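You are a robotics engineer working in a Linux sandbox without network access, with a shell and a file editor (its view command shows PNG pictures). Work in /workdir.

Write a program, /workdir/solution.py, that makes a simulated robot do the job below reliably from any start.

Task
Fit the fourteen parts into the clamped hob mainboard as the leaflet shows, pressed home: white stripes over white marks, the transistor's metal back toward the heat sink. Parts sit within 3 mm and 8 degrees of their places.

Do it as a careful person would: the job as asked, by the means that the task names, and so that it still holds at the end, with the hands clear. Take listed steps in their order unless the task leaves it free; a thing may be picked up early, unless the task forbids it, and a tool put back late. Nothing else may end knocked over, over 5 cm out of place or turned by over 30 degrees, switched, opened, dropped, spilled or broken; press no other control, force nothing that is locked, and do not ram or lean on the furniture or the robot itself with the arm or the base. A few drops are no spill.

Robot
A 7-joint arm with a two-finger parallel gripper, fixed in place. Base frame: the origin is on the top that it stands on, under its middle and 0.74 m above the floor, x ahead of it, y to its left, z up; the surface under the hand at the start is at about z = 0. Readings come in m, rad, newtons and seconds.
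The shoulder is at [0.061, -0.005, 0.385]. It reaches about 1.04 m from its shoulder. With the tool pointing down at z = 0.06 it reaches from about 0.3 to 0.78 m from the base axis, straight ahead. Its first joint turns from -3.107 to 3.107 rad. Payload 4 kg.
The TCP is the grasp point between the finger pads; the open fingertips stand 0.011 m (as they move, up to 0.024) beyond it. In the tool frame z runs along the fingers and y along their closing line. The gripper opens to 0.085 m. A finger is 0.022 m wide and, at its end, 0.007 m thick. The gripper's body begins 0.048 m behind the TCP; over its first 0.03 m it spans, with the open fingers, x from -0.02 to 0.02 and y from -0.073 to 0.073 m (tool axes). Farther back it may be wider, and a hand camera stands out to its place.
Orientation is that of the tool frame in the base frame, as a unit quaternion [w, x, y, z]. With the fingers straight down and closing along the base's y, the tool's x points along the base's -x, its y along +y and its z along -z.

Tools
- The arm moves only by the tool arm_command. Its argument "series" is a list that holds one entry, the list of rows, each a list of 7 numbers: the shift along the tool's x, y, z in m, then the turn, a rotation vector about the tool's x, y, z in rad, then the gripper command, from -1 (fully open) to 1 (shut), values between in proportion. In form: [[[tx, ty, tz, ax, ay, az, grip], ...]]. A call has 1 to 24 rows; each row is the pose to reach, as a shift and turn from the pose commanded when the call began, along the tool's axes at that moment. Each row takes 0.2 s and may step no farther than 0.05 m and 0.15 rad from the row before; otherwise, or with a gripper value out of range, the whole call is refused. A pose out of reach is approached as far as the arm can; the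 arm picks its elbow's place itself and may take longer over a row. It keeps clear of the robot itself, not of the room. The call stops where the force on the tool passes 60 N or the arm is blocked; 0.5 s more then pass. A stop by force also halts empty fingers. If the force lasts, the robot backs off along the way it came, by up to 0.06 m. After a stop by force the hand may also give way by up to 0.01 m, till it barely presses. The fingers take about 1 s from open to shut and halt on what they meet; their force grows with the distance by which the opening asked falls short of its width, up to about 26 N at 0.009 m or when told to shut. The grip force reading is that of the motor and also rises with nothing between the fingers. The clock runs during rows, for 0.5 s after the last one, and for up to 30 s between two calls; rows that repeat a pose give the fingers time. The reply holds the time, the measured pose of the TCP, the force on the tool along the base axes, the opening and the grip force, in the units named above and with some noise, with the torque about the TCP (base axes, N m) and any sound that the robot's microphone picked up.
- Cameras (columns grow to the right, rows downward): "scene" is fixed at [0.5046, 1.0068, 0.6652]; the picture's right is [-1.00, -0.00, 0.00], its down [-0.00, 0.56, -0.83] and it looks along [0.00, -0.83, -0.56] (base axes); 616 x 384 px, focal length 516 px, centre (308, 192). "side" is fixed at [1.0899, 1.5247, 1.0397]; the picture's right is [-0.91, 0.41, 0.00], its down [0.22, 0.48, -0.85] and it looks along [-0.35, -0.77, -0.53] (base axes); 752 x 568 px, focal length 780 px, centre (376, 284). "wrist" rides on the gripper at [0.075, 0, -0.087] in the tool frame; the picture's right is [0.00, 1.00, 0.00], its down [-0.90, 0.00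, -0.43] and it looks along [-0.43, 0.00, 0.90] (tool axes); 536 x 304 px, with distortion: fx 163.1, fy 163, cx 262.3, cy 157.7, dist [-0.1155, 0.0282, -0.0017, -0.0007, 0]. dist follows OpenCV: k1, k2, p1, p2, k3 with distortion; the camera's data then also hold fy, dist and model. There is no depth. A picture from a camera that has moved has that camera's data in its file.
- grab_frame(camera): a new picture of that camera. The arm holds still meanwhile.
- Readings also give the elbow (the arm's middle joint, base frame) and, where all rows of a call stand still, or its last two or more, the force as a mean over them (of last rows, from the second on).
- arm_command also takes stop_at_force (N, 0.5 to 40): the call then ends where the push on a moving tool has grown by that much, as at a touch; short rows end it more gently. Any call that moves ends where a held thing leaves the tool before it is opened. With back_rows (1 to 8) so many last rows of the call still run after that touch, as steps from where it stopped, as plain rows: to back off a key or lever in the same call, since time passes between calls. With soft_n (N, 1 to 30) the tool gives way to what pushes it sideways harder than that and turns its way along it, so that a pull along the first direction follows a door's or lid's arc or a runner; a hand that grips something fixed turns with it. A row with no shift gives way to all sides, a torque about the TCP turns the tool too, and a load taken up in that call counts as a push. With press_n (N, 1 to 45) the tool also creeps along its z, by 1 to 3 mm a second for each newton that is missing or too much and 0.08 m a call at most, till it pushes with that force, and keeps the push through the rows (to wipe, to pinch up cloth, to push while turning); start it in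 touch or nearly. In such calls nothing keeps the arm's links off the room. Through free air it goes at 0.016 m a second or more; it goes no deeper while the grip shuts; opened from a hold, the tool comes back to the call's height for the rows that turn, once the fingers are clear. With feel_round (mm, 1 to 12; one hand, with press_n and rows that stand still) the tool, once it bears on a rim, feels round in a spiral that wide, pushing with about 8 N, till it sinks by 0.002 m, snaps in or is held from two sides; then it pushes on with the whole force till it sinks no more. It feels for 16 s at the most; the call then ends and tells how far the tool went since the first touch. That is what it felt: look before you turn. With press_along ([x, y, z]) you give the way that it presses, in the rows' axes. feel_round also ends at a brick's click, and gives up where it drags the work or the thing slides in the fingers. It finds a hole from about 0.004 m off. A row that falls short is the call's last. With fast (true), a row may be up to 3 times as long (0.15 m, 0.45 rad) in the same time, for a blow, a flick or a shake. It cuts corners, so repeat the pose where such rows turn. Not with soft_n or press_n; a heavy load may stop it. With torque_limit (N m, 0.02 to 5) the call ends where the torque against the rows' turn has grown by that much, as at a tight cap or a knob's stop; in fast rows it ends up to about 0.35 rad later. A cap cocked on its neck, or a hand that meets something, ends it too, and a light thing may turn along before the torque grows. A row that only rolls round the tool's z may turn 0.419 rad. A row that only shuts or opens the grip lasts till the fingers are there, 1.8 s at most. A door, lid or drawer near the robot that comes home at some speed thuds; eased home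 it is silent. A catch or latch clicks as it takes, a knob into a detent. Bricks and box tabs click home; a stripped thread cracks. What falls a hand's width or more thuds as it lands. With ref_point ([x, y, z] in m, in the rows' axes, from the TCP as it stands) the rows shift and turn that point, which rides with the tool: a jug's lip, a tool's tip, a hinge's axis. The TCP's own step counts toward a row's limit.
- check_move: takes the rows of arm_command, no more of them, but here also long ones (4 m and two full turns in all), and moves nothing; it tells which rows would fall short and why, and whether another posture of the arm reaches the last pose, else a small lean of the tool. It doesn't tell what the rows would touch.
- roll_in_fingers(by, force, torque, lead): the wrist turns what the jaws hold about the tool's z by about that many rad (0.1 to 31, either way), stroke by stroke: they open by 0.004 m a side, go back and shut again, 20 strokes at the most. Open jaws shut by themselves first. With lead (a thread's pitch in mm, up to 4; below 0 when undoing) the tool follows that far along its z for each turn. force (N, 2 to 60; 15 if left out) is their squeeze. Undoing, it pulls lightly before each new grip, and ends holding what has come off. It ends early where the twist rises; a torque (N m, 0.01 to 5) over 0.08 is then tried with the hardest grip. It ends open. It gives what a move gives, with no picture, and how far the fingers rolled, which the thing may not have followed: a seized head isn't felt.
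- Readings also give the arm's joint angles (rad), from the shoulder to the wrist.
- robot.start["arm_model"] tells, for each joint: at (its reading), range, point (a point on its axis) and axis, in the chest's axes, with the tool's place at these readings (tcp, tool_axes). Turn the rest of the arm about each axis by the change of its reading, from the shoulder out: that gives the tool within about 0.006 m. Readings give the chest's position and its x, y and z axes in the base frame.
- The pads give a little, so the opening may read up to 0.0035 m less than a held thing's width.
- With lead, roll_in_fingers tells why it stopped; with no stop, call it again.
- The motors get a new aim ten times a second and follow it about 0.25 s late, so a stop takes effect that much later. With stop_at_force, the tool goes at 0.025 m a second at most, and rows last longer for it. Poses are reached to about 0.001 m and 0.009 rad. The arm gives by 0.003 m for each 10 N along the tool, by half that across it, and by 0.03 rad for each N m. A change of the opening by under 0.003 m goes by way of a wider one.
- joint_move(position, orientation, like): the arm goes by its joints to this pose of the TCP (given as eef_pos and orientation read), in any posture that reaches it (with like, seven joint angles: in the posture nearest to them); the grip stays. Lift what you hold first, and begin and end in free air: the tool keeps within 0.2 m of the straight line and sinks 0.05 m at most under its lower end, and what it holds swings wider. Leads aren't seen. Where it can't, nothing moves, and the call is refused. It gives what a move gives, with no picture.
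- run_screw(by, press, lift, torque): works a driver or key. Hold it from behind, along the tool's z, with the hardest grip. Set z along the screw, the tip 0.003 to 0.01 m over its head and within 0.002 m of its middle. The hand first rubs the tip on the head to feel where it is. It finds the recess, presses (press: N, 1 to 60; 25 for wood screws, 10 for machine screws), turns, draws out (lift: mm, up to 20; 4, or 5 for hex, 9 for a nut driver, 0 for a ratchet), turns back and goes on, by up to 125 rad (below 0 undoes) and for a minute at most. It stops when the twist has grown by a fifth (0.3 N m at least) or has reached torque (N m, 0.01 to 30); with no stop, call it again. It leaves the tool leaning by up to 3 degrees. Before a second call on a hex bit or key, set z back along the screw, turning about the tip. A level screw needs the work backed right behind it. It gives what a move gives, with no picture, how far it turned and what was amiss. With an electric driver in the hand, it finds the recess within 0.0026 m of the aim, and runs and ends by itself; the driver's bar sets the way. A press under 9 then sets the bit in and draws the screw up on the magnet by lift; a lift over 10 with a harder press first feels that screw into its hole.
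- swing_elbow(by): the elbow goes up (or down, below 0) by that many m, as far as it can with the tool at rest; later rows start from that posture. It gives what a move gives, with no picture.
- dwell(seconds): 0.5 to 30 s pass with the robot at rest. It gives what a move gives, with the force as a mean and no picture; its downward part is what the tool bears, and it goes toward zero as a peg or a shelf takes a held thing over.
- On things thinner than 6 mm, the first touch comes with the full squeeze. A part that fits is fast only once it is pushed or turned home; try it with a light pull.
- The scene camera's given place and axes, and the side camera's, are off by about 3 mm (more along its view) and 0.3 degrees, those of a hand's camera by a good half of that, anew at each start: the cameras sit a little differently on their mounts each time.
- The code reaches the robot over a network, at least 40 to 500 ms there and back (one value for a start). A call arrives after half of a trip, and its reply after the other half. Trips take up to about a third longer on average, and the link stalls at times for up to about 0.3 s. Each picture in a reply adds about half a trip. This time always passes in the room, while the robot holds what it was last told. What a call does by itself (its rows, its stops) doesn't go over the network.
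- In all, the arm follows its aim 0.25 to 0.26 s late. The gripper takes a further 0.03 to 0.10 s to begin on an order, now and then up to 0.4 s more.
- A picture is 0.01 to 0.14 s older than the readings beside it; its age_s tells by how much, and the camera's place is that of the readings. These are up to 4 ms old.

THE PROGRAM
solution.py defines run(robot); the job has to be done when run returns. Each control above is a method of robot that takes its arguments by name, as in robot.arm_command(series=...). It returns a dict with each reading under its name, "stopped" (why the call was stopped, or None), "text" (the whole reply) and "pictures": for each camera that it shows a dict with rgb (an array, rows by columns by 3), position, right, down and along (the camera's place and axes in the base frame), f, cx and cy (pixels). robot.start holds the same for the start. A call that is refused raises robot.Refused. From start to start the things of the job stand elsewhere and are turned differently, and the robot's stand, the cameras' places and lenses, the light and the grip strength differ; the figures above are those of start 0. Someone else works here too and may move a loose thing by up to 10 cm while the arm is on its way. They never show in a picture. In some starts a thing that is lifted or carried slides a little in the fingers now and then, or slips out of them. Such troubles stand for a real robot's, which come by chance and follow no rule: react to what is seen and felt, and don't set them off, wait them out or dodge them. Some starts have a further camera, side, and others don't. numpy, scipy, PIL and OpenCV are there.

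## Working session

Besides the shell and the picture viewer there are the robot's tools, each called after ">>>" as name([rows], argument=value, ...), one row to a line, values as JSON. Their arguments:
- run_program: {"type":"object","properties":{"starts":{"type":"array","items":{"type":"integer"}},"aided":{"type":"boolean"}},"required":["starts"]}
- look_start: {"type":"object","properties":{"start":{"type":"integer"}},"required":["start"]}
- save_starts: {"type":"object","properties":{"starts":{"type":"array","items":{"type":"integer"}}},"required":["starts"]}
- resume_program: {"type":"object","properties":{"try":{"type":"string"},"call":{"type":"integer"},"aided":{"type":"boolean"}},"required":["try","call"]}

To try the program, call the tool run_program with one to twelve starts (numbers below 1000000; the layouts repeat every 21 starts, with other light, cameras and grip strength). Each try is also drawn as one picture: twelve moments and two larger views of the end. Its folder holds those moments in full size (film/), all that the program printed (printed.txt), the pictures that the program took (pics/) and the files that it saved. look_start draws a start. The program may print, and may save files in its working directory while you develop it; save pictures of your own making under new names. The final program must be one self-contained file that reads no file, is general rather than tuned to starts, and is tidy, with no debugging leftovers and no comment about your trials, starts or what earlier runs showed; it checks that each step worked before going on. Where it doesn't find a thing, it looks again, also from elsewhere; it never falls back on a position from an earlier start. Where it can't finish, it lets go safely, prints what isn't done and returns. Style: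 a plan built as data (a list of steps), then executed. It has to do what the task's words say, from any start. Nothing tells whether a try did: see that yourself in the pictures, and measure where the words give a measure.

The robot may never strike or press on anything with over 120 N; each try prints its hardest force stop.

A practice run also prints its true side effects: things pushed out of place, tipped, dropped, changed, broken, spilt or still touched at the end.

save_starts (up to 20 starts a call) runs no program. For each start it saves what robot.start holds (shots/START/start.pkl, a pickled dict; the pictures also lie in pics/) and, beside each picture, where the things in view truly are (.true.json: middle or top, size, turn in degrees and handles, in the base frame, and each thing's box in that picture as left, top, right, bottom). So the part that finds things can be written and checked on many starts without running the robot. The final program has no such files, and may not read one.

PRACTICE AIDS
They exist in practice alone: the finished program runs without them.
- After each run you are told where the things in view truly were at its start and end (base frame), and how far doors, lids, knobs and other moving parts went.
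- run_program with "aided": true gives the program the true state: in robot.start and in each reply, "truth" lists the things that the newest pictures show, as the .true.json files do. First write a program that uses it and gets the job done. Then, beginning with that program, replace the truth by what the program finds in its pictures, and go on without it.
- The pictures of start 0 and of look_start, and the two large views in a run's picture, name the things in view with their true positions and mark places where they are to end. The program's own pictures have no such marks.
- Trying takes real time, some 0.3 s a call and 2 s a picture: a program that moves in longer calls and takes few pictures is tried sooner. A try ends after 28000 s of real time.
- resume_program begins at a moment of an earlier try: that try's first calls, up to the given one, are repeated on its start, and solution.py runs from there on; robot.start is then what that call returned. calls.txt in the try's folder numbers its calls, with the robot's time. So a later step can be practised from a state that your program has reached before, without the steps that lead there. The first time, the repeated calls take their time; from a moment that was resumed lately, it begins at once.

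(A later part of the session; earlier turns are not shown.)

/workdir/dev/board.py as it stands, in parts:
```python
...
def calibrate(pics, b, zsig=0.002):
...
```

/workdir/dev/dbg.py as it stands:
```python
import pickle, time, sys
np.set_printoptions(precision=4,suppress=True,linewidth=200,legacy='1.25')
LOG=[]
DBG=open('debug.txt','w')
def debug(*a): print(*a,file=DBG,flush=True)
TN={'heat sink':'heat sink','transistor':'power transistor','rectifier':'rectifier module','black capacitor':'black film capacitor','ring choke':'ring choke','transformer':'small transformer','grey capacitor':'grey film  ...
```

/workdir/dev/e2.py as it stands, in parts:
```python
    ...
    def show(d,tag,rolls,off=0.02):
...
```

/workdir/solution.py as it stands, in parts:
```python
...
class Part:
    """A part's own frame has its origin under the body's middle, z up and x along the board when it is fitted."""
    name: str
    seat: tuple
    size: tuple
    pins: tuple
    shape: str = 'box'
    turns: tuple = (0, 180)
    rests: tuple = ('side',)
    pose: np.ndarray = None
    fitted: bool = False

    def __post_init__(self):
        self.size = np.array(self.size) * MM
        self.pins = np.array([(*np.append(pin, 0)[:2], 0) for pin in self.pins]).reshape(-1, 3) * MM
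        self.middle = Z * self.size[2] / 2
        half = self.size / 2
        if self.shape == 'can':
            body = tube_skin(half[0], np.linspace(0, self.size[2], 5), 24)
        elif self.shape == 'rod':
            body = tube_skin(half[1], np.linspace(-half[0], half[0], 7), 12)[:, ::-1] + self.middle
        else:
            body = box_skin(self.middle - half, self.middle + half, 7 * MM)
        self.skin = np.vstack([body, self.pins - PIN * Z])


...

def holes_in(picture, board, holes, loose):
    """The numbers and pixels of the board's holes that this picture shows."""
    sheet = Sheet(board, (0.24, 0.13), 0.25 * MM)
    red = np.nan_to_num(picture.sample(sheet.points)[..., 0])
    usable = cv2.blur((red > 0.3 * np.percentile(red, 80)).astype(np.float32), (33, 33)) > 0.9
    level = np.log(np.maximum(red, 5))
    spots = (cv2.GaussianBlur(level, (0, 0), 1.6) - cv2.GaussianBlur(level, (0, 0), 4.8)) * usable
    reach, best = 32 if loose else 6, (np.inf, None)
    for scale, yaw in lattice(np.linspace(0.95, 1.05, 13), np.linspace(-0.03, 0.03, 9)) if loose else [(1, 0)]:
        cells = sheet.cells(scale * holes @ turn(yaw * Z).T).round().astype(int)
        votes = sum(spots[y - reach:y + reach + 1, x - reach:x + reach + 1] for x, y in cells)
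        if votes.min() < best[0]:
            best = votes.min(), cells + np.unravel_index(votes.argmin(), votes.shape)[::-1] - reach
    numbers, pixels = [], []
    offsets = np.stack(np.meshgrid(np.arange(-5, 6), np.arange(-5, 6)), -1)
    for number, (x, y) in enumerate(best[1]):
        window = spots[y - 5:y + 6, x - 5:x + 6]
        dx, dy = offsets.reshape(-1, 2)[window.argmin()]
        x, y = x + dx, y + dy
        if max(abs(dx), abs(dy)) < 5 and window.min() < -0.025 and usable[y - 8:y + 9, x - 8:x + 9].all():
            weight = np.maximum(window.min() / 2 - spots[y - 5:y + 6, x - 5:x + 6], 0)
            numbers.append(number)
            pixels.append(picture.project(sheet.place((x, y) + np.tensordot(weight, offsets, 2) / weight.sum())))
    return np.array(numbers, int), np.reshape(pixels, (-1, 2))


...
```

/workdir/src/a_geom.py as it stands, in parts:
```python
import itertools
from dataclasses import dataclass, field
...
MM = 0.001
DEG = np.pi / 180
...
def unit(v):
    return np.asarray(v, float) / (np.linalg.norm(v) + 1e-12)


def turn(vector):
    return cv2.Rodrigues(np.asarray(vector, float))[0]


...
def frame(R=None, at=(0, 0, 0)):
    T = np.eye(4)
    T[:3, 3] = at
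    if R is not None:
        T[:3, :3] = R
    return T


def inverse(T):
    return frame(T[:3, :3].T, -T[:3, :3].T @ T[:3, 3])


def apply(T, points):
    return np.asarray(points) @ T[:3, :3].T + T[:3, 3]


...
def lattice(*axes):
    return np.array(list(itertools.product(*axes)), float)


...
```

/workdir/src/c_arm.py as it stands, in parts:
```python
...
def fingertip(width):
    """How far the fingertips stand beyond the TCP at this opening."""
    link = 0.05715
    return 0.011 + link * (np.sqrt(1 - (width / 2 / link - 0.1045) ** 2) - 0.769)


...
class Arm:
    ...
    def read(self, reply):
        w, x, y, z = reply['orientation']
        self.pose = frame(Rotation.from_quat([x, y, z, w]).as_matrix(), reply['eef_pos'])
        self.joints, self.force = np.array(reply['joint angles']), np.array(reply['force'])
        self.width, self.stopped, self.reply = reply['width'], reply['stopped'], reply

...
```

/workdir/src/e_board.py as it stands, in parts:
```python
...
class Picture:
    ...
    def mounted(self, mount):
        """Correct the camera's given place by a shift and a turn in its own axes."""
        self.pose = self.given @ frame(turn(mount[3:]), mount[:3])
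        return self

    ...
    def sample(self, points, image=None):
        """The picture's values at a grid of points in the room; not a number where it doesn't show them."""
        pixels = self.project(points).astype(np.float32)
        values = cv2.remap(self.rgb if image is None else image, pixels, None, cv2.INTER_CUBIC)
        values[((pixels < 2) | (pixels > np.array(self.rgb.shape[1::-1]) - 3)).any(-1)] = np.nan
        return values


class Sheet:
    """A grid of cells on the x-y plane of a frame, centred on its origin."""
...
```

View /workdir/v/a.png

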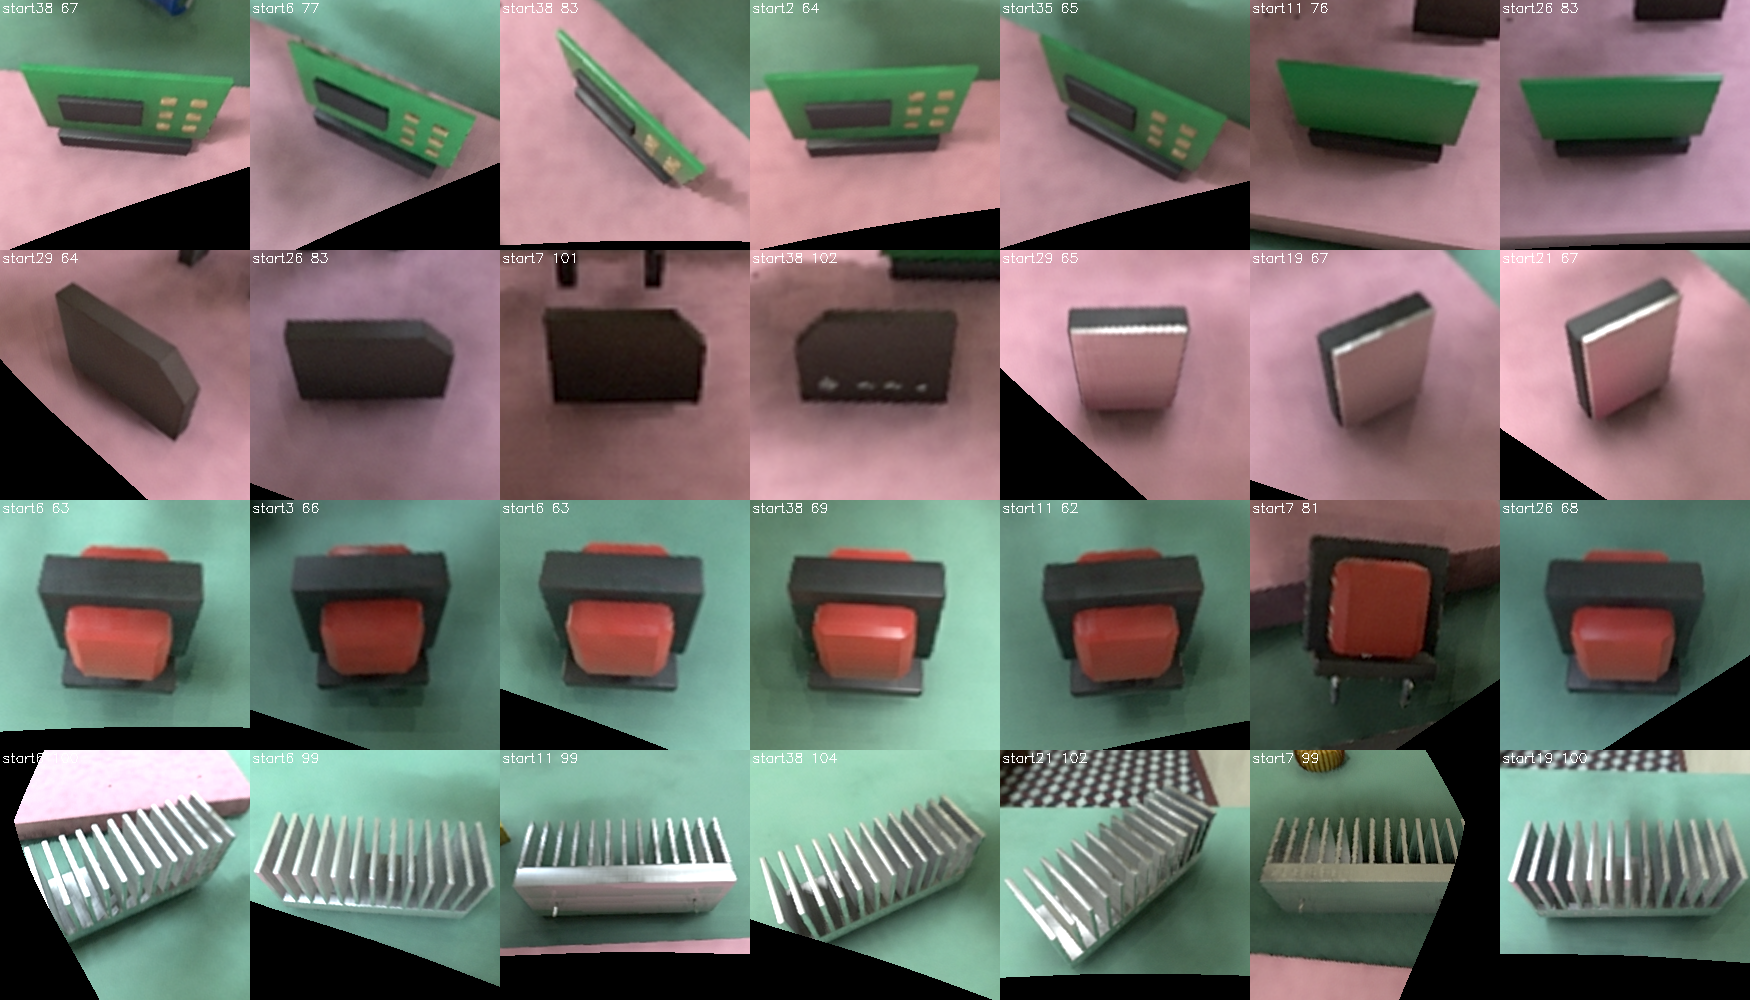

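```bash
cd /workdir; mkdir -p old; cp -r src old/src1
cat > src/b_parts.py <<'E'


# ---------------------------------------------------------------- what things look like, in mm

PIN = 6 * MM
BOARD_SIZE = np.array([216, 133]) * MM
BOARD_TOP = 20.5 * MM
FOAM_SIZE = np.array([190, 146]) * MM
FOAM_TOP = 14 * MM


class Solid:
    """A convex prism of one paint: an outline across one axis, and its ends along that axis."""

    def __init__(self, paint, outline, low, high, axis=2):
        self.paint, self.ends = paint, np.array([low, high]) * MM
        self.outline = np.array(outline, float) * MM
        self.axes = np.eye(3)[[i for i in range(3) if i != axis] + [axis]]
        self.edges = np.roll(self.outline, -1, 0) - self.outline
        self.out = np.array([unit(edge[::-1] * (1, -1)) for edge in self.edges])
        self.out *= np.sign(self.out[0] @ (self.outline[0] - self.outline.mean(0)))
        self.normals = np.vstack([np.c_[self.out, 0 * self.out[:, 0]], -Z, Z]) @ self.axes
        self.offsets = np.r_[(self.out * self.outline).sum(1), self.ends * (-1, 1)]
        self.corners = np.array([(*corner, end) for corner in self.outline for end in self.ends]) @ self.axes

    def patches(self, step):
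        """Small pieces of the surface, as rows of their middle and their normal times their area."""
        def spread(low, high):
            count = max(1, round(abs(high - low) / step))
            return low + (high - low) * (np.arange(count) + 0.5) / count

        faces = []
        for corner, edge, out in zip(self.outline, self.edges, self.out):
            length = np.linalg.norm(edge)
            along, height = lattice(spread(0, length), spread(*self.ends)).T
            faces.append((np.c_[corner + np.outer(along, edge / length), height], np.r_[out, 0] * length * np.ptp(self.ends)))
        cap = lattice(*map(spread, self.outline.min(0), self.outline.max(0)))
        cap = cap[(cap @ self.out.T <= self.offsets[:-2]).all(1)]
        area = cv2.contourArea(self.outline.astype(np.float32))
        faces += [(np.c_[cap, np.full(len(cap), end)], side * area * Z) for end, side in zip(self.ends, (-1, 1))]
        return np.vstack([np.c_[points @ self.axes, np.tile(area @ self.axes / len(points), (len(points), 1))]
                          for points, area in faces])


def block(paint, length, width, low, high, x=0, y=0):
    return Solid(paint, np.array([(-1, -1), (1, -1), (1, 1), (-1, 1)]) * (length / 2, width / 2) + (x, y), low, high)


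def arc(radius, start=0, end=337.5, count=16):
    angles = np.linspace(start, end, count) * DEG
    return radius * np.c_[np.cos(angles), np.sin(angles)]


class Thing:
    """Solids that move together."""

    def __init__(self, solids, pose=None):
        self.solids, self.pose = solids, pose
        self.normals = np.vstack([solid.normals for solid in solids]).astype(np.float32)
        self.offsets = np.concatenate([solid.offsets for solid in solids]).astype(np.float32)
        self.starts = np.cumsum([0] + [len(solid.offsets) for solid in solids[:-1]])
        self.corners = np.vstack([solid.corners for solid in solids])
        self.centre = (self.corners.min(0) + self.corners.max(0)) / 2
        self.radius = np.linalg.norm(self.corners - self.centre, axis=1).max()

    def cast(self, eye, rays):
        """For rays from the eye, in the thing's own frame: how far along each it is met, by each solid."""
        along = self.normals @ rays.T.astype(np.float32) + np.float32(1e-12)
        reach = (self.offsets - self.normals @ eye.astype(np.float32))[:, None] / along
        enter = np.maximum.reduceat(np.where(along < 0, reach, -np.inf), self.starts)
        leave = np.minimum.reduceat(np.where(along < 0, np.inf, reach), self.starts)
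        return np.where((enter < leave) & (enter > 0), enter, np.inf)


class Part(Thing):
    """A part's own frame has its origin under the body's middle, z up and x along the board when it is fitted."""

    def __init__(self, name, seat, pins, solids, shape='box', turns=(0, 180)):
        self.name, self.shape, self.turns, self.fitted = name, shape, turns, False
        self.seat = np.r_[np.array(seat) * MM, 0]
        body = np.vstack([solid.corners for solid in solids])
        self.size = np.r_[2 * np.abs(body[:, :2]).max(0), body[:, 2].max()]
        self.middle = Z * self.size[2] / 2
        pins = [np.append(pin, 0)[:2] for pin in pins]
        self.pins = np.array([(*pin, 0) for pin in pins]).reshape(-1, 3) * MM
        super().__init__(solids + [block('pin', 0.6, 0.6, -PIN / MM, -0.5, *pin) for pin in pins])
        self.paints = sorted({solid.paint for solid in self.solids})
        self.fine, self.coarse = self.surface(self.radius / 14), self.surface(self.radius / 6)
        self.skin = np.vstack([self.coarse[0][::3], self.corners])

    def surface(self, step):
        """The middles, the normals times the areas, and the paints' numbers of patches that cover the part."""
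        patches = [solid.patches(step) for solid in self.solids]
        paints = np.concatenate([[self.paints.index(solid.paint)] * len(rows) for solid, rows in zip(self.solids, patches)])
        points, areas = np.hsplit(np.vstack(patches).astype(np.float32), 2)
        outside = points + 0.02 * MM * areas / np.linalg.norm(areas, axis=1, keepdims=True)
        bare = np.maximum.reduceat(outside @ self.normals.T - self.offsets, self.starts, 1).min(1) > 0
        return points[bare], areas[bare], paints[bare]


def film_capacitor(paint, length, width, height):
    return [block(paint, length, width, 0, height), block('print on ' + paint, 0.8 * length, 0.4 * width, 1, height + 0.05)]


def can_capacitor(paint, radius, height):
    stripe = np.vstack([arc(radius + 0.05, 153, 207, 4), [(-0.62 * radius, -0.3 * radius), (-0.62 * radius, 0.3 * radius)]])
    return [Solid(paint, arc(radius), 0, height), Solid('white', stripe, 0.5, height + 0.05),
            Solid('metal', arc(0.65 * radius), 1, height + 0.1)]


def parts_list():
    """The parts in the leaflet's order, with their seats on the board."""
    return [
        Part('heat sink', (-56, 42), (-28, 28),
             [block('metal', 80, 28, 0, 5)] + [block('metal', 1.6, 28, 4, 32, x) for x in np.linspace(-39.2, 39.2, 14)]),
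        Part('transistor', (-82, 23), (-5.4, 0, 5.4),
             [block('black', 16, 4, 0, 21, y=-0.5), block('mirror', 15.5, 1, 0, 21, y=2)], turns=(0,)),
        Part('rectifier', (-36, 23), (-12.5, -2.5, 5, 12.5),
             [Solid('black', [(-15, 0), (15, 0), (15, 20), (-10, 20), (-15, 15)], -2.5, 2.5, 1),
              block('print on black', 24, 1, 2, 6, y=-2.05)], turns=(0,)),
        Part('black capacitor', (80, 42), (-15, 15), film_capacitor('black', 36, 17, 28)),
        Part('ring choke', (24, 42), (-8, 8),
             [block('black', 26, 16, 0, 3), Solid('copper', arc(16.5) + (0, 19.5), -4.5, 4.5, 1),
              Solid('copper', arc(13.5) + (0, 19.5), -7.9, 7.9, 1), Solid('any', arc(7) + (0, 19.5), -8, 8, 1)], 'ring'),
        Part('transformer', (78, 0), ((-6, -6), (6, -6), (-6, 6), (6, 6)),
             [block('black', 17, 17, 0, 2), block('black', 21, 7, 2, 21), block('red', 13.5, 19, 3.5, 18)]),
        Part('grey capacitor', (20, 0), (-13, 13), film_capacitor('grey', 32, 19, 30)),
        Part('control card', (-58, -6), (-12, 5, 12),
             [block('black', 30, 5, 0, 3), block('green', 40, 1.6, 3, 28), block('black', 18, 2, 11, 21, -5, -1.8),
              block('any', 10, 0.4, 9, 23, 11, -1)], turns=(0,)),
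        Part('relay', (4, -42), (-6, 6), film_capacitor('white', 19, 16, 16)),
        Part('yellow capacitor', (-34, -42), (-10.5, 10.5), film_capacitor('yellow', 27, 13, 22)),
        Part('fuse', (-82, -42), (), [Solid(paint, arc(3.15, 0, 330, 12) + (0, 3.15), low, high, 0) for paint, low, high in
                                      (('metal', -16, -10), ('white', -10, 10), ('metal', 10, 16))], 'rod'),
        Part('buzzer', (93, -42), (-5, 5), [Solid('black', arc(8), 0, 14), Solid('brass', arc(1.9), 1, 14.05)], 'can'),
        Part('purple can', (64, -42), (-2.5, 2.5), can_capacitor('purple', 6, 21), 'can', turns=(0,)),
        Part('blue can', (36, -42), (-3.75, 3.75), can_capacitor('blue', 7.5, 25), 'can', turns=(0,)),
    ]
E
cat > dev/o1.py <<'E'
import sys,pickle,glob
exec(open('src/a_geom.py').read()); exec(open('src/b_parts.py').read()); exec(open('src/e_board.py').read())
for p in parts_list(): print(p.name,p.size*1000,len(p.fine[0]),len(p.coarse[0]),len(p.offsets))
# ortho views of the board and foams
tiles=[]
for run in ['runs/009_start38','runs/009_start6']:
    L=pickle.load(open(run+'/log.pkl','rb')); board,mount=pickle.load(open(run+'/cal.pkl','rb'))
    P=[Picture(e['pic']).mounted(mount) for e in L]
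    print(run,[t for t in L[-1]['truth'] if 'pink' in t['name'] or 'leaf' in t['name']][:1])
    row=[]
    for i in (2,3):
        row.append(np.nan_to_num(P[i].sample(Sheet(board,(0.3,0.18),0.0005).points))[::-1])
    i=[k for k,e in enumerate(L) if e['tag']=='rectifier'][0]; t=[t for t in L[i]['truth'] if 'rectif' in t['name']][0]
    row.append(np.nan_to_num(P[i].sample(Sheet(frame(turn(t['yaw']*DEG*Z),(*t['centre'][:2],0.014)),(0.3,0.18),0.0005).points))[::-1])
    tiles.append(np.hstack(row))
cv2.imwrite('v/a.png',np.vstack(tiles)[...,::-1]*1.3)
E
python dev/o1.py; python dev/m4.py "[('ring choke',0.03,7),('blue can',0.02,7),('purple can',0.018,4),('fuse',0.02,3),('buzzer',0.016,7),('relay',0.02,4),('yellow capacitor',0.025,3)]"; cp v/a.png v/b.png;  python dev/o1.py >/dev/null
```

```text
heat sink [80. 28. 32.] 2612 736 102
transistor [16.  5. 21.] 928 210 30
rectifier [30.   5.1 20. ] 849 174 37
black capacitor [36.   17.   28.05] 1225 222 24
ring choke [33. 16. 36.] 1678 296 72
transformer [21. 19. 21.] 1768 348 42
grey capacitor [32.   19.   30.05] 1236 224 24
control card [40.   5.6 28. ] 851 192 42
relay [19.   16.   16.05] 1325 262 24
yellow capacitor [27.   13.   22.05] 1188 228 24
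fuse [32.   6.3  6.3] 366 140 42
buzzer [16.   16.   14.05] 1280 244 48
purple can [12.  12.  21.1] 912 203 56
blue can [15.  15.  25.1] 942 205 56
runs/009_start38 [{'name': 'pink parts block', 'centre': [-0.193, -0.324, 0.012], 'size': [0.19, 0.146, 0.024], 'yaw': 179.0, 'tilt': 0, 'foot_top_z': [0.0, 0.025]}]
runs/009_start6 [{'name': 'pink parts block', 'centre': [0.494, -0.331, 0.007], 'size': [0.19, 0.146, 0.014], 'yaw': 179.0, 'tilt': 0, 'foot_top_z': [0.0, 0.014]}][ WARN:0@2.363] global loadsave.cpp:1063 imwrite_ Unsupported depth image for selected encoder is fallbacked to CV_8U.
[ WARN:0@2.047] global loadsave.cpp:1063 imwrite_ Unsupported depth image for selected encoder is fallbacked to CV_8U.
```

View /workdir/v/a.png

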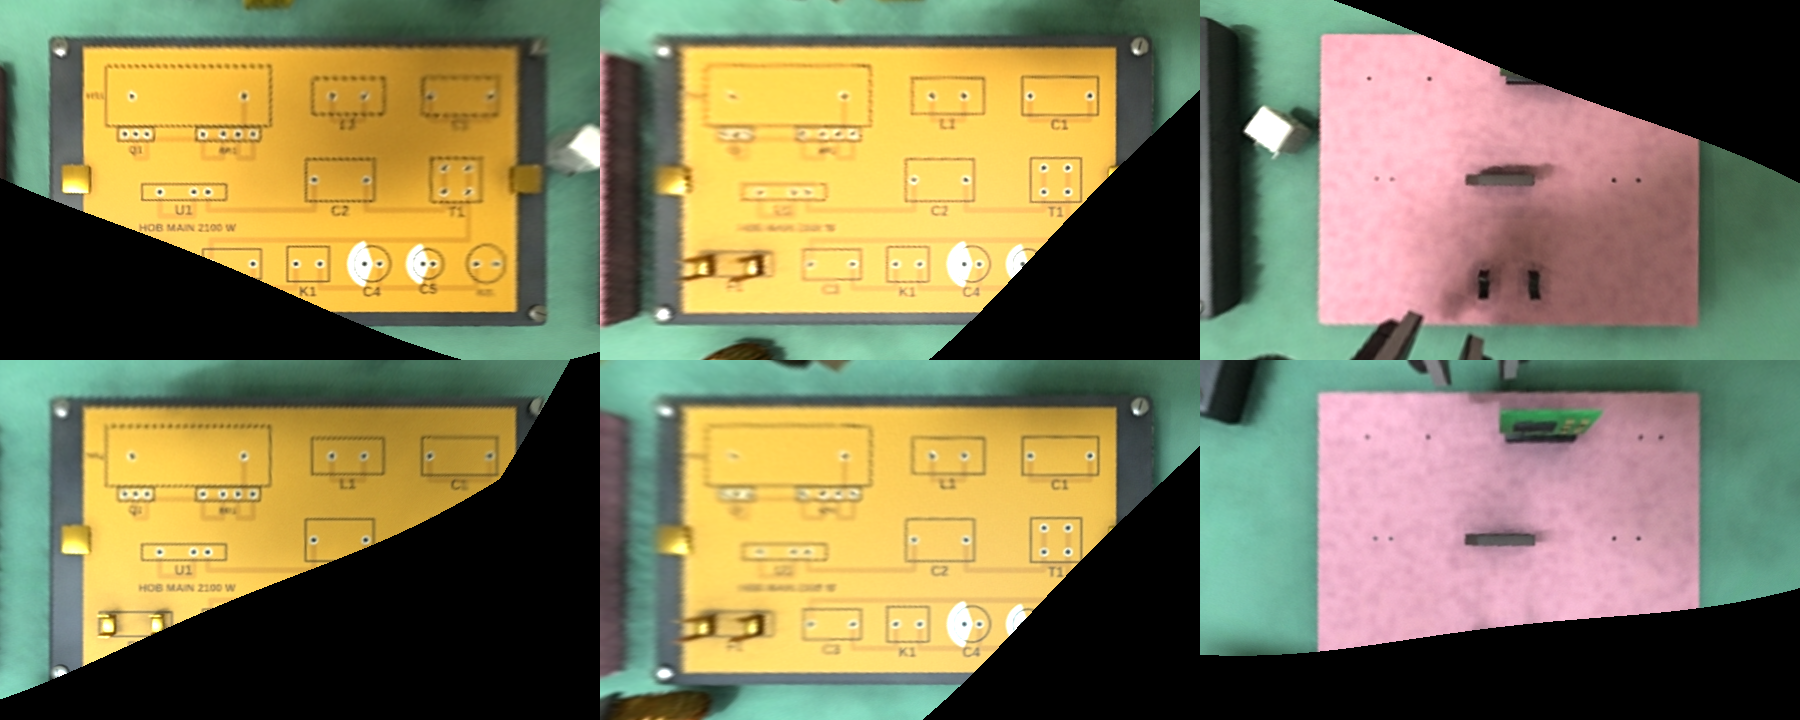

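View /workdir/v/b.png

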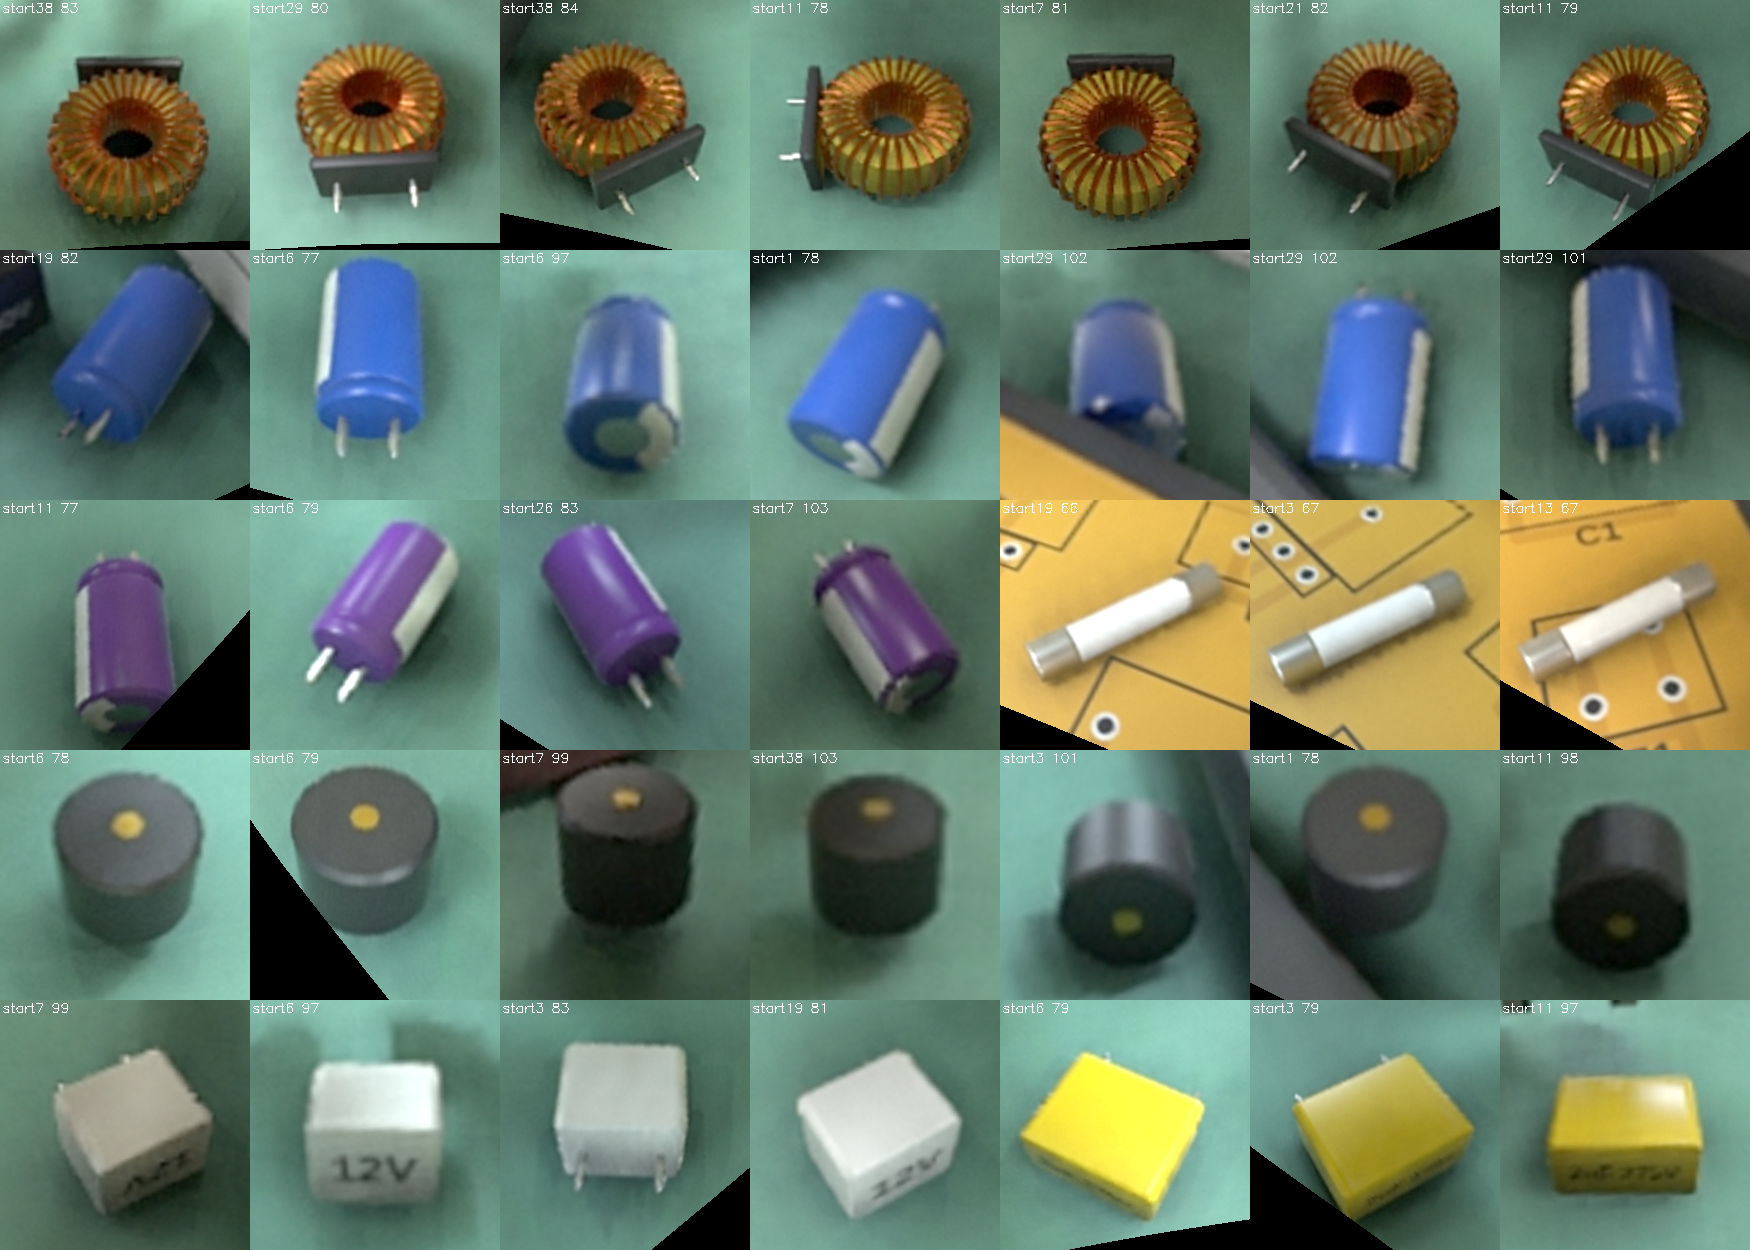

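```bash
cd /workdir
python - <<'E'
s=open('src/b_parts.py').read()
a=s.index('def film_capacitor'); b=s.index('def can_capacitor')
s=s[:a]+s[b:]
import re
s=re.sub(r"film_capacitor\('(\w+)', (\d+), (\d+), (\d+)\)",r"[block('\1', \2, \3, 0, \4)]",s)
s=s.replace(""",
              block('print on black', 24, 1, 2, 6, y=-2.05)]""","]")
s=s.replace("Solid('metal', arc(0.65 * radius)","Solid('mirror', arc(0.6 * radius)").replace("Solid('white', stripe, 0.5, height + 0.05)","Solid('white', stripe, 3, height + 0.05)")
s=s.replace("arc(radius + 0.05, 153, 207, 4)","arc(radius + 0.05, 150, 210, 4)")
s+='''

def board_solids():
    return [block('black', 248, 144, -20.5, -2), block('orange', 216, 133, -2, 0),
            *[block('any', 14, 14, -2, 3, x) for x in (-112, 112)], *[block('any', 7, 10, 0, 11, x, -42) for x in (-94, -70)]]


def hand_solids(width):
    """Generous bounds of what the hand hides from its camera."""
    tip, inner = fingertip(width) / MM, width / 2 / MM
    fingers = [block('any', length, thick + 1, tip - 40, tip - short, y=side * (inner + back + thick / 2))
               for side in (-1, 1) for length, thick, back, short in ((23, 7, 0, -0.5), (16, 7, 7, 6))]
    return fingers + [Solid('any', [(-inner - 17, tip - 33), (inner + 17, tip - 33), (85, -66), (85, -80), (-85, -80), (-85, -66)],
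                            -20, 20, 0)]
'''
open('src/b_parts.py','w').write(s)
E
cat > src/e_board.py <<'E'


# ---------------------------------------------------------------- pictures and the board

TABLE_GREEN = np.array([78, 116, 100], np.float32)
PAINTS = {  # colour beside that green, and the spreads of hue and of brightness
    'table': (TABLE_GREEN, 0.03, 0.5), 'pink': ((170, 118, 130), 0.04, 0.5), 'orange': ((175, 130, 55), 0.06, 0.4),
    'black': ((32, 32, 32), 0.06, 0.55), 'grey': ((105, 110, 112), 0.05, 0.45), 'white': ((160, 165, 155), 0.05, 0.35),
    'metal': ((115, 120, 115), 0.06, 0.6), 'mirror': ((125, 120, 120), 0.2, 0.45), 'yellow': ((170, 150, 30), 0.09, 0.45),
    'copper': ((110, 70, 20), 0.15, 0.55), 'red': ((140, 45, 35), 0.12, 0.45), 'green': ((30, 95, 42), 0.09, 0.5),
    'brass': ((140, 115, 50), 0.15, 0.5), 'purple': ((85, 45, 115), 0.13, 0.5), 'blue': ((40, 65, 150), 0.13, 0.5),
}
STRAY = 0.05


def likeness(colours, paint):
    """How much likelier these colours are under this paint than any colour is; STRAY stands for all that it misses."""
    if paint == 'any':
        return np.ones(colours.shape[:-1], np.float32)
    colour, hue, brightness = PAINTS[paint]
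    level = np.maximum(colours @ unit(colour).astype(np.float32), 1)
    spread = hue + 2.5 / level
    misfit = ((colours ** 2).sum(-1) / level ** 2 - 1) / spread ** 2 + (np.log(level / np.linalg.norm(colour)) / brightness) ** 2
    return STRAY + 0.15 / (spread ** 2 * brightness) * np.exp(-0.5 * np.maximum(misfit, 0))


def contrast(likely, otherwise):
    return np.tanh(0.3 * np.log(likely / otherwise))


def white_balance(rgb):
    """The gains that bring the table in this picture to its standard green."""
    pixels = rgb.reshape(-1, 3).astype(np.float32)
    red, green, blue = pixels.T
    greenish = (green > 1.25 * red) & (green < 2 * red) & (green > 0.95 * blue) & (green < 1.5 * blue) & (green > 45)
    return TABLE_GREEN / np.median(pixels[greenish], 0) if greenish.sum() > 2000 else np.ones(3, np.float32)


@functools.lru_cache
def pixel_rays(shape, focal, centre, distortion):
    pixels = np.stack(np.meshgrid(np.arange(shape[1]), np.arange(shape[0])), -1).astype(float)
    matrix = np.array([[focal[0], 0, centre[0]], [0, focal[1], centre[1]], [0, 0, 1]])
    flat = cv2.undistortPointsIter(pixels.reshape(-1, 1, 2), matrix, np.array(distortion), None, None, (1, 30, 0))
    rays = np.dstack([flat.reshape(*shape, 2), np.ones(shape)])
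    return (rays / np.linalg.norm(rays, axis=-1, keepdims=True)).astype(np.float32)


class Picture:
    def __init__(self, data, gains, hand=None):
        self.rgb, self.hand = (data['rgb'] * gains).astype(np.float32), [hand] if hand else []
        axes = Rotation.from_matrix(np.stack([data['right'], data['down'], data['along']], 1)).as_matrix()
        self.given = self.pose = frame(axes, data['position'])
        self.focal, self.centre = (data['f'], data.get('fy', data['f'])), (data['cx'], data['cy'])
        self.distortion = tuple(map(float, data.get('dist', np.zeros(5))))
        self.rays = pixel_rays(self.rgb.shape[:2], self.focal, self.centre, self.distortion)

    def mounted(self, mount):
        """Correct the camera's given place by a shift and a turn in its own axes."""
        self.pose = self.given @ frame(turn(mount[3:]), mount[:3])
        return self

    def pixels(self, x, y, z):
        """The columns and rows of points given in the camera's axes."""
        ahead = (z > 0) & (x * x + y * y < 7 * z * z)
        x, y = (value / np.where(ahead, z, np.inf) for value in (x, y))
        k1, k2, p1, p2, k3 = self.distortion
        r2 = x * x + y * y
        gain = 1 + r2 * (k1 + r2 * (k2 + r2 * k3)) + 2 * (p1 * y + p2 * x)
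        return (np.where(ahead, (x * gain + p2 * r2) * self.focal[0] + self.centre[0], -100),
                (y * gain + p1 * r2) * self.focal[1] + self.centre[1])

    def project(self, points):
        return np.stack(self.pixels(*np.moveaxis(apply(inverse(self.pose), points), -1, 0)), -1)

    def sample(self, points, image=None):
        """The picture's values at a grid of points in the room; not a number where it doesn't show them."""
        pixels = self.project(points).astype(np.float32)
        values = cv2.remap(self.rgb if image is None else image.astype(np.float32), pixels, None, cv2.INTER_LINEAR)
        values[((pixels < 2) | (pixels > np.array(self.rgb.shape[1::-1]) - 3)).any(-1)] = np.nan
        return values

    def render(self, things, window=np.s_[:, :]):
        """The depths and the paints that the table, the hand and these things would show."""
        eye, rays = self.pose[:3, 3], self.rays[window] @ self.pose[:3, :3].T.astype(np.float32)
        shape, rays = rays.shape[:2], rays.reshape(-1, 3)
        depth = (eye[2] / np.maximum(-rays[:, 2], 0.01)).astype(np.float32)
        paints = np.where(rays[:, 2] < 0, 'table', 'any').astype('U6')
        for thing in [*things, *self.hand]:
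            toward = apply(thing.pose, thing.centre) - eye
            reach = toward @ toward - thing.radius ** 2
            near = np.flatnonzero(rays @ toward > (np.sqrt(reach) if reach > 0 else -np.inf))
            if len(near):
                hits = thing.cast(apply(inverse(thing.pose), eye), rays[near] @ thing.pose[:3, :3])
                first = hits.min(0) < depth[near]
                depth[near[first]] = hits.min(0)[first]
                paints[near[first]] = np.array([solid.paint for solid in thing.solids])[hits[:, first].argmin(0)]
        return depth.reshape(shape), paints.reshape(shape)


class Sheet:
    """A grid of cells on the x-y plane of a frame, centred on its origin."""

    def __init__(self, pose, size, cell):
        self.pose, self.cell = pose, cell
        self.count = np.round(np.array(size) / cell).astype(int)
        self.points = self.place(np.stack(np.meshgrid(*map(np.arange, self.count)), -1))

    def local(self, cells):
        return (np.asarray(cells) - (self.count - 1) / 2) * self.cell

    def place(self, cells):
        return self.local(cells) @ self.pose[:3, :2].T + self.pose[:3, 3]

    def cells(self, local):
        return np.asarray(local)[..., :2] / self.cell + (self.count - 1) / 2

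    def peaks(self, votes, apart, count):
        """The highest votes and their cells, this far apart."""
        votes, found = votes.copy(), []
        for _ in range(count):
            _, vote, _, cell = cv2.minMaxLoc(votes)
            found.append((vote, cell))
            cv2.circle(votes, cell, int(apart / self.cell), -1, -1)
        return found

    def rectangles(self, evidence, size, rim, yaws, count=1):
        """Rectangles of this size with the most evidence inside and the least on a rim round them: (vote, pose)."""
        votes, half = [], np.array(size) / 2
        reach = int((np.linalg.norm(half) + rim) / self.cell)
        grid = np.stack(np.meshgrid(*[np.arange(-reach, reach + 1) * self.cell] * 2), -1)
        for yaw in yaws:
            beyond = (np.abs(grid @ turn(yaw * Z)[:2, :2]) - half).max(-1)
            kernel = np.clip(-2 * beyond / self.cell, -1, 1) * (beyond < rim) * np.where(beyond < -rim, 0.3, 1)
            kernel = (kernel / np.abs(kernel).sum()).astype(np.float32)
            votes.append(cv2.filter2D(evidence.astype(np.float32), -1, kernel, borderType=cv2.BORDER_CONSTANT))
        best = np.argmax(votes, 0)
        return [(vote, frame(self.pose[:3, :3] @ turn(yaws[best[y, x]] * Z), self.place((x, y))))
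                for vote, (x, y) in self.peaks(np.max(votes, 0), min(size), count)]


def find_rectangles(evidence, around, span, size, count=1, yaws=np.arange(-90, 90, 5) * DEG):
    """Seek rectangles in the plane of a frame, roughly and then finely; the best come first."""
    sheet, found = Sheet(around, span, 5 * MM), []
    for _, pose in sheet.rectangles(evidence(sheet.points), size, 15 * MM, yaws, count):
        close = Sheet(pose, np.add(size, 0.06), MM)
        found += close.rectangles(evidence(close.points), size, 6 * MM, np.arange(-4, 4.1, 0.5) * DEG)
    return sorted(found, key=lambda item: -item[0])


def boards_in(picture, around, span):
    """Orange rectangles of the board's size, as (vote, pose), turned so that the white marks are in front."""
    def orange(points):
        red, green, blue = np.moveaxis(picture.sample(points), -1, 0)
        return np.where((red > green) & (green > 1.4 * blue) & (red > 45), 1, np.where(np.isnan(red), 0, -1))

    found = []
    for vote, pose in find_rectangles(orange, frame(at=(*around[:2], BOARD_TOP)), (span, span), BOARD_SIZE, 3):
        blue = np.nan_to_num(picture.sample(Sheet(pose, (0.216, 0.132), MM).points)[..., 2])
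        backwards = blue[14:34, 130:172].mean() < blue[::-1, ::-1][14:34, 130:172].mean()
        found.append((vote, pose @ frame(turn(np.pi * backwards * Z))))
    return found


E
python - <<'E'
s=open('/workdir/old/src1/e_board.py').read()
open('/workdir/src/e_board.py','a').write(s[s.index('def holes_in'):])
s=open('/workdir/src/a_geom.py').read().replace('import itertools','import functools\nimport itertools')
open('/workdir/src/a_geom.py','w').write(s)
E
cat > dev/lib.py <<'E'
import sys,pickle,glob,time,os
os.environ['OPENBLAS_NUM_THREADS']='1'; os.environ['OMP_NUM_THREADS']='1'
for f in sorted(glob.glob('/workdir/src/[a-g]_*.py')): exec(compile(open(f).read(),f,'exec'))
cv2.setNumThreads(1)
np.set_printoptions(precision=4,suppress=True,linewidth=200,legacy='1.25')
exec([l for l in open('/workdir/dev/dbg.py') if l.startswith('TN')][0])
def debug(*a): pass
RUNS=sorted(glob.glob('/workdir/runs/00[89]_*'),key=lambda r:int(r.split('start')[1])%21)
def load(run):
    L=pickle.load(open(run+'/log.pkl','rb')); gains=white_balance(np.vstack([e['pic']['rgb'] for e in L[:2]]))
    for e in L: e['P']=Picture(e['pic'],gains,Thing(hand_solids(e['width']),e['tool']))
    return L
E
cat > dev/t1.py <<'E'
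exec(open('/workdir/dev/lib.py').read())
B=pickle.load(open('dev/boards.pkl','rb'))
holes=np.vstack([p.pins+p.seat for p in parts_list()])
for s in range(40):
    st=pickle.load(open(f'shots/{s}/start.pkl','rb')); d=st['pictures']['scene']; t=time.time()
    c=boards_in(Picture(d,white_balance(d['rgb'])),(0.1,0),1.6); b=B[s%21]
    print(s,[round(v,2) for v,_ in c],((c[0][1][:2,3]-b[:2])*1000).round(),round(np.arctan2(c[0][1][1,0],c[0][1][0,0])/DEG),round(b[2],1),round(time.time()-t,1),end=' | ' if s%2==0 else '\n')
for run in RUNS:
    L=load(run); c=boards_in(L[0]['P'],L[0]['target'],0.5); t=time.time()
    board,mount,share=calibrate([e['P'] for e in L[1:5]],c[0][1],holes)
    print(run[-8:],[round(v,2) for v,_ in c],(c[0][1][:3,3]-board[:3,3])*1000,board[2,3].round(4),(mount*1000).round(1),round(share,2))
    pickle.dump((board,mount),open(run+'/cal.pkl','wb'))
E
python dev/t1.py
```

```text
0 [0.79, 0.09, 0.09] [-15. -14.] -135 -2.4 1.7 | 1 [0.71, 0.07, 0.05] [ 7. -4.] 180 3.1 1.8
2 [0.77, 0.46, 0.06] [-1.  0.] 179 3.1 2.0 | 3 [0.73, 0.47, 0.07] [1. 2.] -135 -2.4 1.8
4 [0.74, 0.07, 0.06] [6. 0.] 179 -3.1 1.7 | 5 [0.77, 0.29, 0.09] [2. 3.] -135 -2.4 2.1
6 [0.76, 0.47, 0.22] [-5. -1.] 179 3.1 2.4 | 7 [0.75, 0.18, 0.02] [-1.  2.] 180 3.1 2.2
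8 [0.78, 0.46, 0.05] [ 3. -8.] -135 -2.4 1.5 | 9 [0.79, 0.47, 0.09] [-4. 11.] -136 -2.4 1.9
10 [0.76, 0.46, 0.1] [  6. -11.] -135 -2.4 1.6 | 11 [0.82, 0.23, 0.09] [ 1. -0.] -90 -1.6 1.9
12 [0.85, 0.48, 0.07] [12. 13.] -180 3.1 1.4 | 13 [0.74, 0.25, 0.08] [2. 2.] -135 -2.4 1.9
14 [0.71, 0.44, 0.0] [ 4. -5.] 180 3.1 1.9 | 15 [0.71, 0.13, 0.12] [-3. -3.] 180 -3.1 1.9
16 [0.71, 0.35, 0.11] [ -2. -11.] -135 -2.4 1.8 | 17 [0.78, 0.45, 0.45] [-4.  0.] 180 3.1 1.8
18 [0.71, 0.14, 0.02] [-10. -18.] 180 -3.1 2.1 | 19 [0.71, 0.23, 0.08] [ 7. -8.] -90 -1.6 1.8
20 [0.75, 0.26, 0.08] [-2.  7.] -134 -2.4 2.1 | 21 [0.71, 0.29, 0.05] [ -5. -23.] -135 -2.4 1.8
22 [0.85, 0.47, 0.08] [10. -1.] -180 3.1 2.1 | 23 [0.75, 0.07, 0.04] [0. 2.] -179 3.1 1.9
24 [0.74, 0.46, 0.05] [-4.  3.] -134 -2.4 2.0 | 25 [0.75, 0.48, 0.09] [-5.  5.] 180 -3.1 2.1
26 [0.79, 0.05, 0.02] [7. 2.] -136 -2.4 1.9 | 27 [0.8, 0.48, 0.04] [-1. -3.] -179 3.1 2.0
28 [0.71, 0.19, 0.06] [-5. -7.] 180 3.1 1.8 | 29 [0.71, 0.13, 0.07] [ 7. -5.] -135 -2.4 1.8
30 [0.77, 0.19, 0.1] [-8.  4.] -135 -2.4 1.6 | 31 [0.73, 0.44, 0.08] [-1. -2.] -135 -2.4 2.0
32 [0.76, 0.48, 0.45] [-2. -0.] -90 -1.6 2.0 | 33 [0.77, 0.09, 0.04] [ 7. 12.] 180 3.1 2.1
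34 [0.72, 0.32, 0.12] [-0. -4.] -135 -2.4 1.9 | 35 [0.86, 0.48, 0.12] [-9.  6.] -180 3.1 1.9
36 [0.71, 0.14, 0.09] [-16. -10.] 180 -3.1 2.0 | 37 [0.77, 0.45, 0.13] [-2. -0.] -134 -2.4 1.9
38 [0.73, 0.46, 0.08] [-7. -6.] 180 3.1 1.7 | 39 [0.7, 0.08, 0.03] [-15. -11.] 180 -3.1 1.6
_start21 [0.86, 0.5, 0.08] [ 2.2541 -3.9186 -0.9636] 0.0215 [ 0.4 -0.9 -3.6  3.4  2.1  1.5] 0.74
8_start1 [0.77, 0.43, 0.08] [-4.0036 -4.3266 -0.5933] 0.0211 [ 1.7  0.3  1.3 -0.8 -0.4  2.4] 0.62
8_start2 [0.79, 0.46, 0.43] [-1.4711 -4.5582  0.1609] 0.0203 [ 2.2 -0.2  0.5 -0.   3.7 -2.8] 0.67
8_start3 [0.86, 0.48, 0.08] [-1.3858 -3.7004 -0.1753] 0.0207 [ 0.7 -0.2 -2.3 -4.6  2.   2. ] 0.7
_start26 [0.89, 0.39, 0.09] [-0.4056 -2.693  -0.3054] 0.0208 [-0.5  1.2 -3.  -1.4 -0.4  4.4] 0.77
9_start6 [0.81, 0.48, 0.39] [-5.3788  0.4706 -0.9046] 0.0214 [-1.6  2.2  2.2 -1.8  1.  -1.6] 0.7
8_start7 [0.85, 0.45, 0.09] [-2.2829 -3.0495 -0.6153] 0.0211 [ 1.   0.8 -1.8 -1.2 -0.3  1.9] 0.75
_start29 [0.86, 0.49, 0.08] [-1.923  -4.8366 -0.0797] 0.0206 [ 1.1  0.7 -1.3 -0.8  2.9  3.9] 0.72
9_start9 [0.84, 0.48, 0.08] [-1.7904 -2.7789 -0.6682] 0.0212 [-0.1  0.9 -3.3 -3.   1.4 -1. ] 0.68
_start10 [0.82, 0.49, 0.08] [-3.1565 -5.726   0.0253] 0.0205 [ 1.2  1.7 -0.1 -4.7  1.5  3. ] 0.69
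_start11 [0.81, 0.48, 0.04] [-0.1343 -2.303  -0.4162] 0.0209 [ 0.4  0.   1.1 -0.9  0.1 -5.4] 0.8
_start13 [0.83, 0.48, 0.07] [-1.1952 -2.9085 -0.5563] 0.0211 [ 0.3  0.6 -1.5  0.1  0.   0.8] 0.65
_start35 [0.85, 0.42, 0.05] [-4.4447 -0.2482 -0.3201] 0.0208 [-1.4  1.1 -2.4 -5.3  1.1 -2.2] 0.68
_start15 [0.84, 0.43, 0.08] [-4.5729 -4.6796 -0.6122] 0.0211 [ 1.6  2.2 -0.6  0.4  0.7  0.6] 0.6
_start16 [0.82, 0.48, 0.08] [-3.8624 -2.7953 -0.9635] 0.0215 [-0.5  3.   0.2  0.   1.6  0.1] 0.68
_start38 [0.88, 0.46, 0.08] [-2.4954 -0.7955 -0.1763] 0.0207 [-0.8  1.  -3.1 -4.5  1.9 -2.4] 0.83
_start19 [0.87, 0.51, 0.02] [ 1.5592 -4.6776 -0.1957] 0.0207 [ 1.   0.7 -1.6  1.9  4.1 -1.5] 0.8
_start20 [0.81, 0.48, 0.08] [-2.6106 -3.6151 -0.4447] 0.0209 [ 0.3 -0.6  1.3 -1.7  2.9 -1.2] 0.66
```

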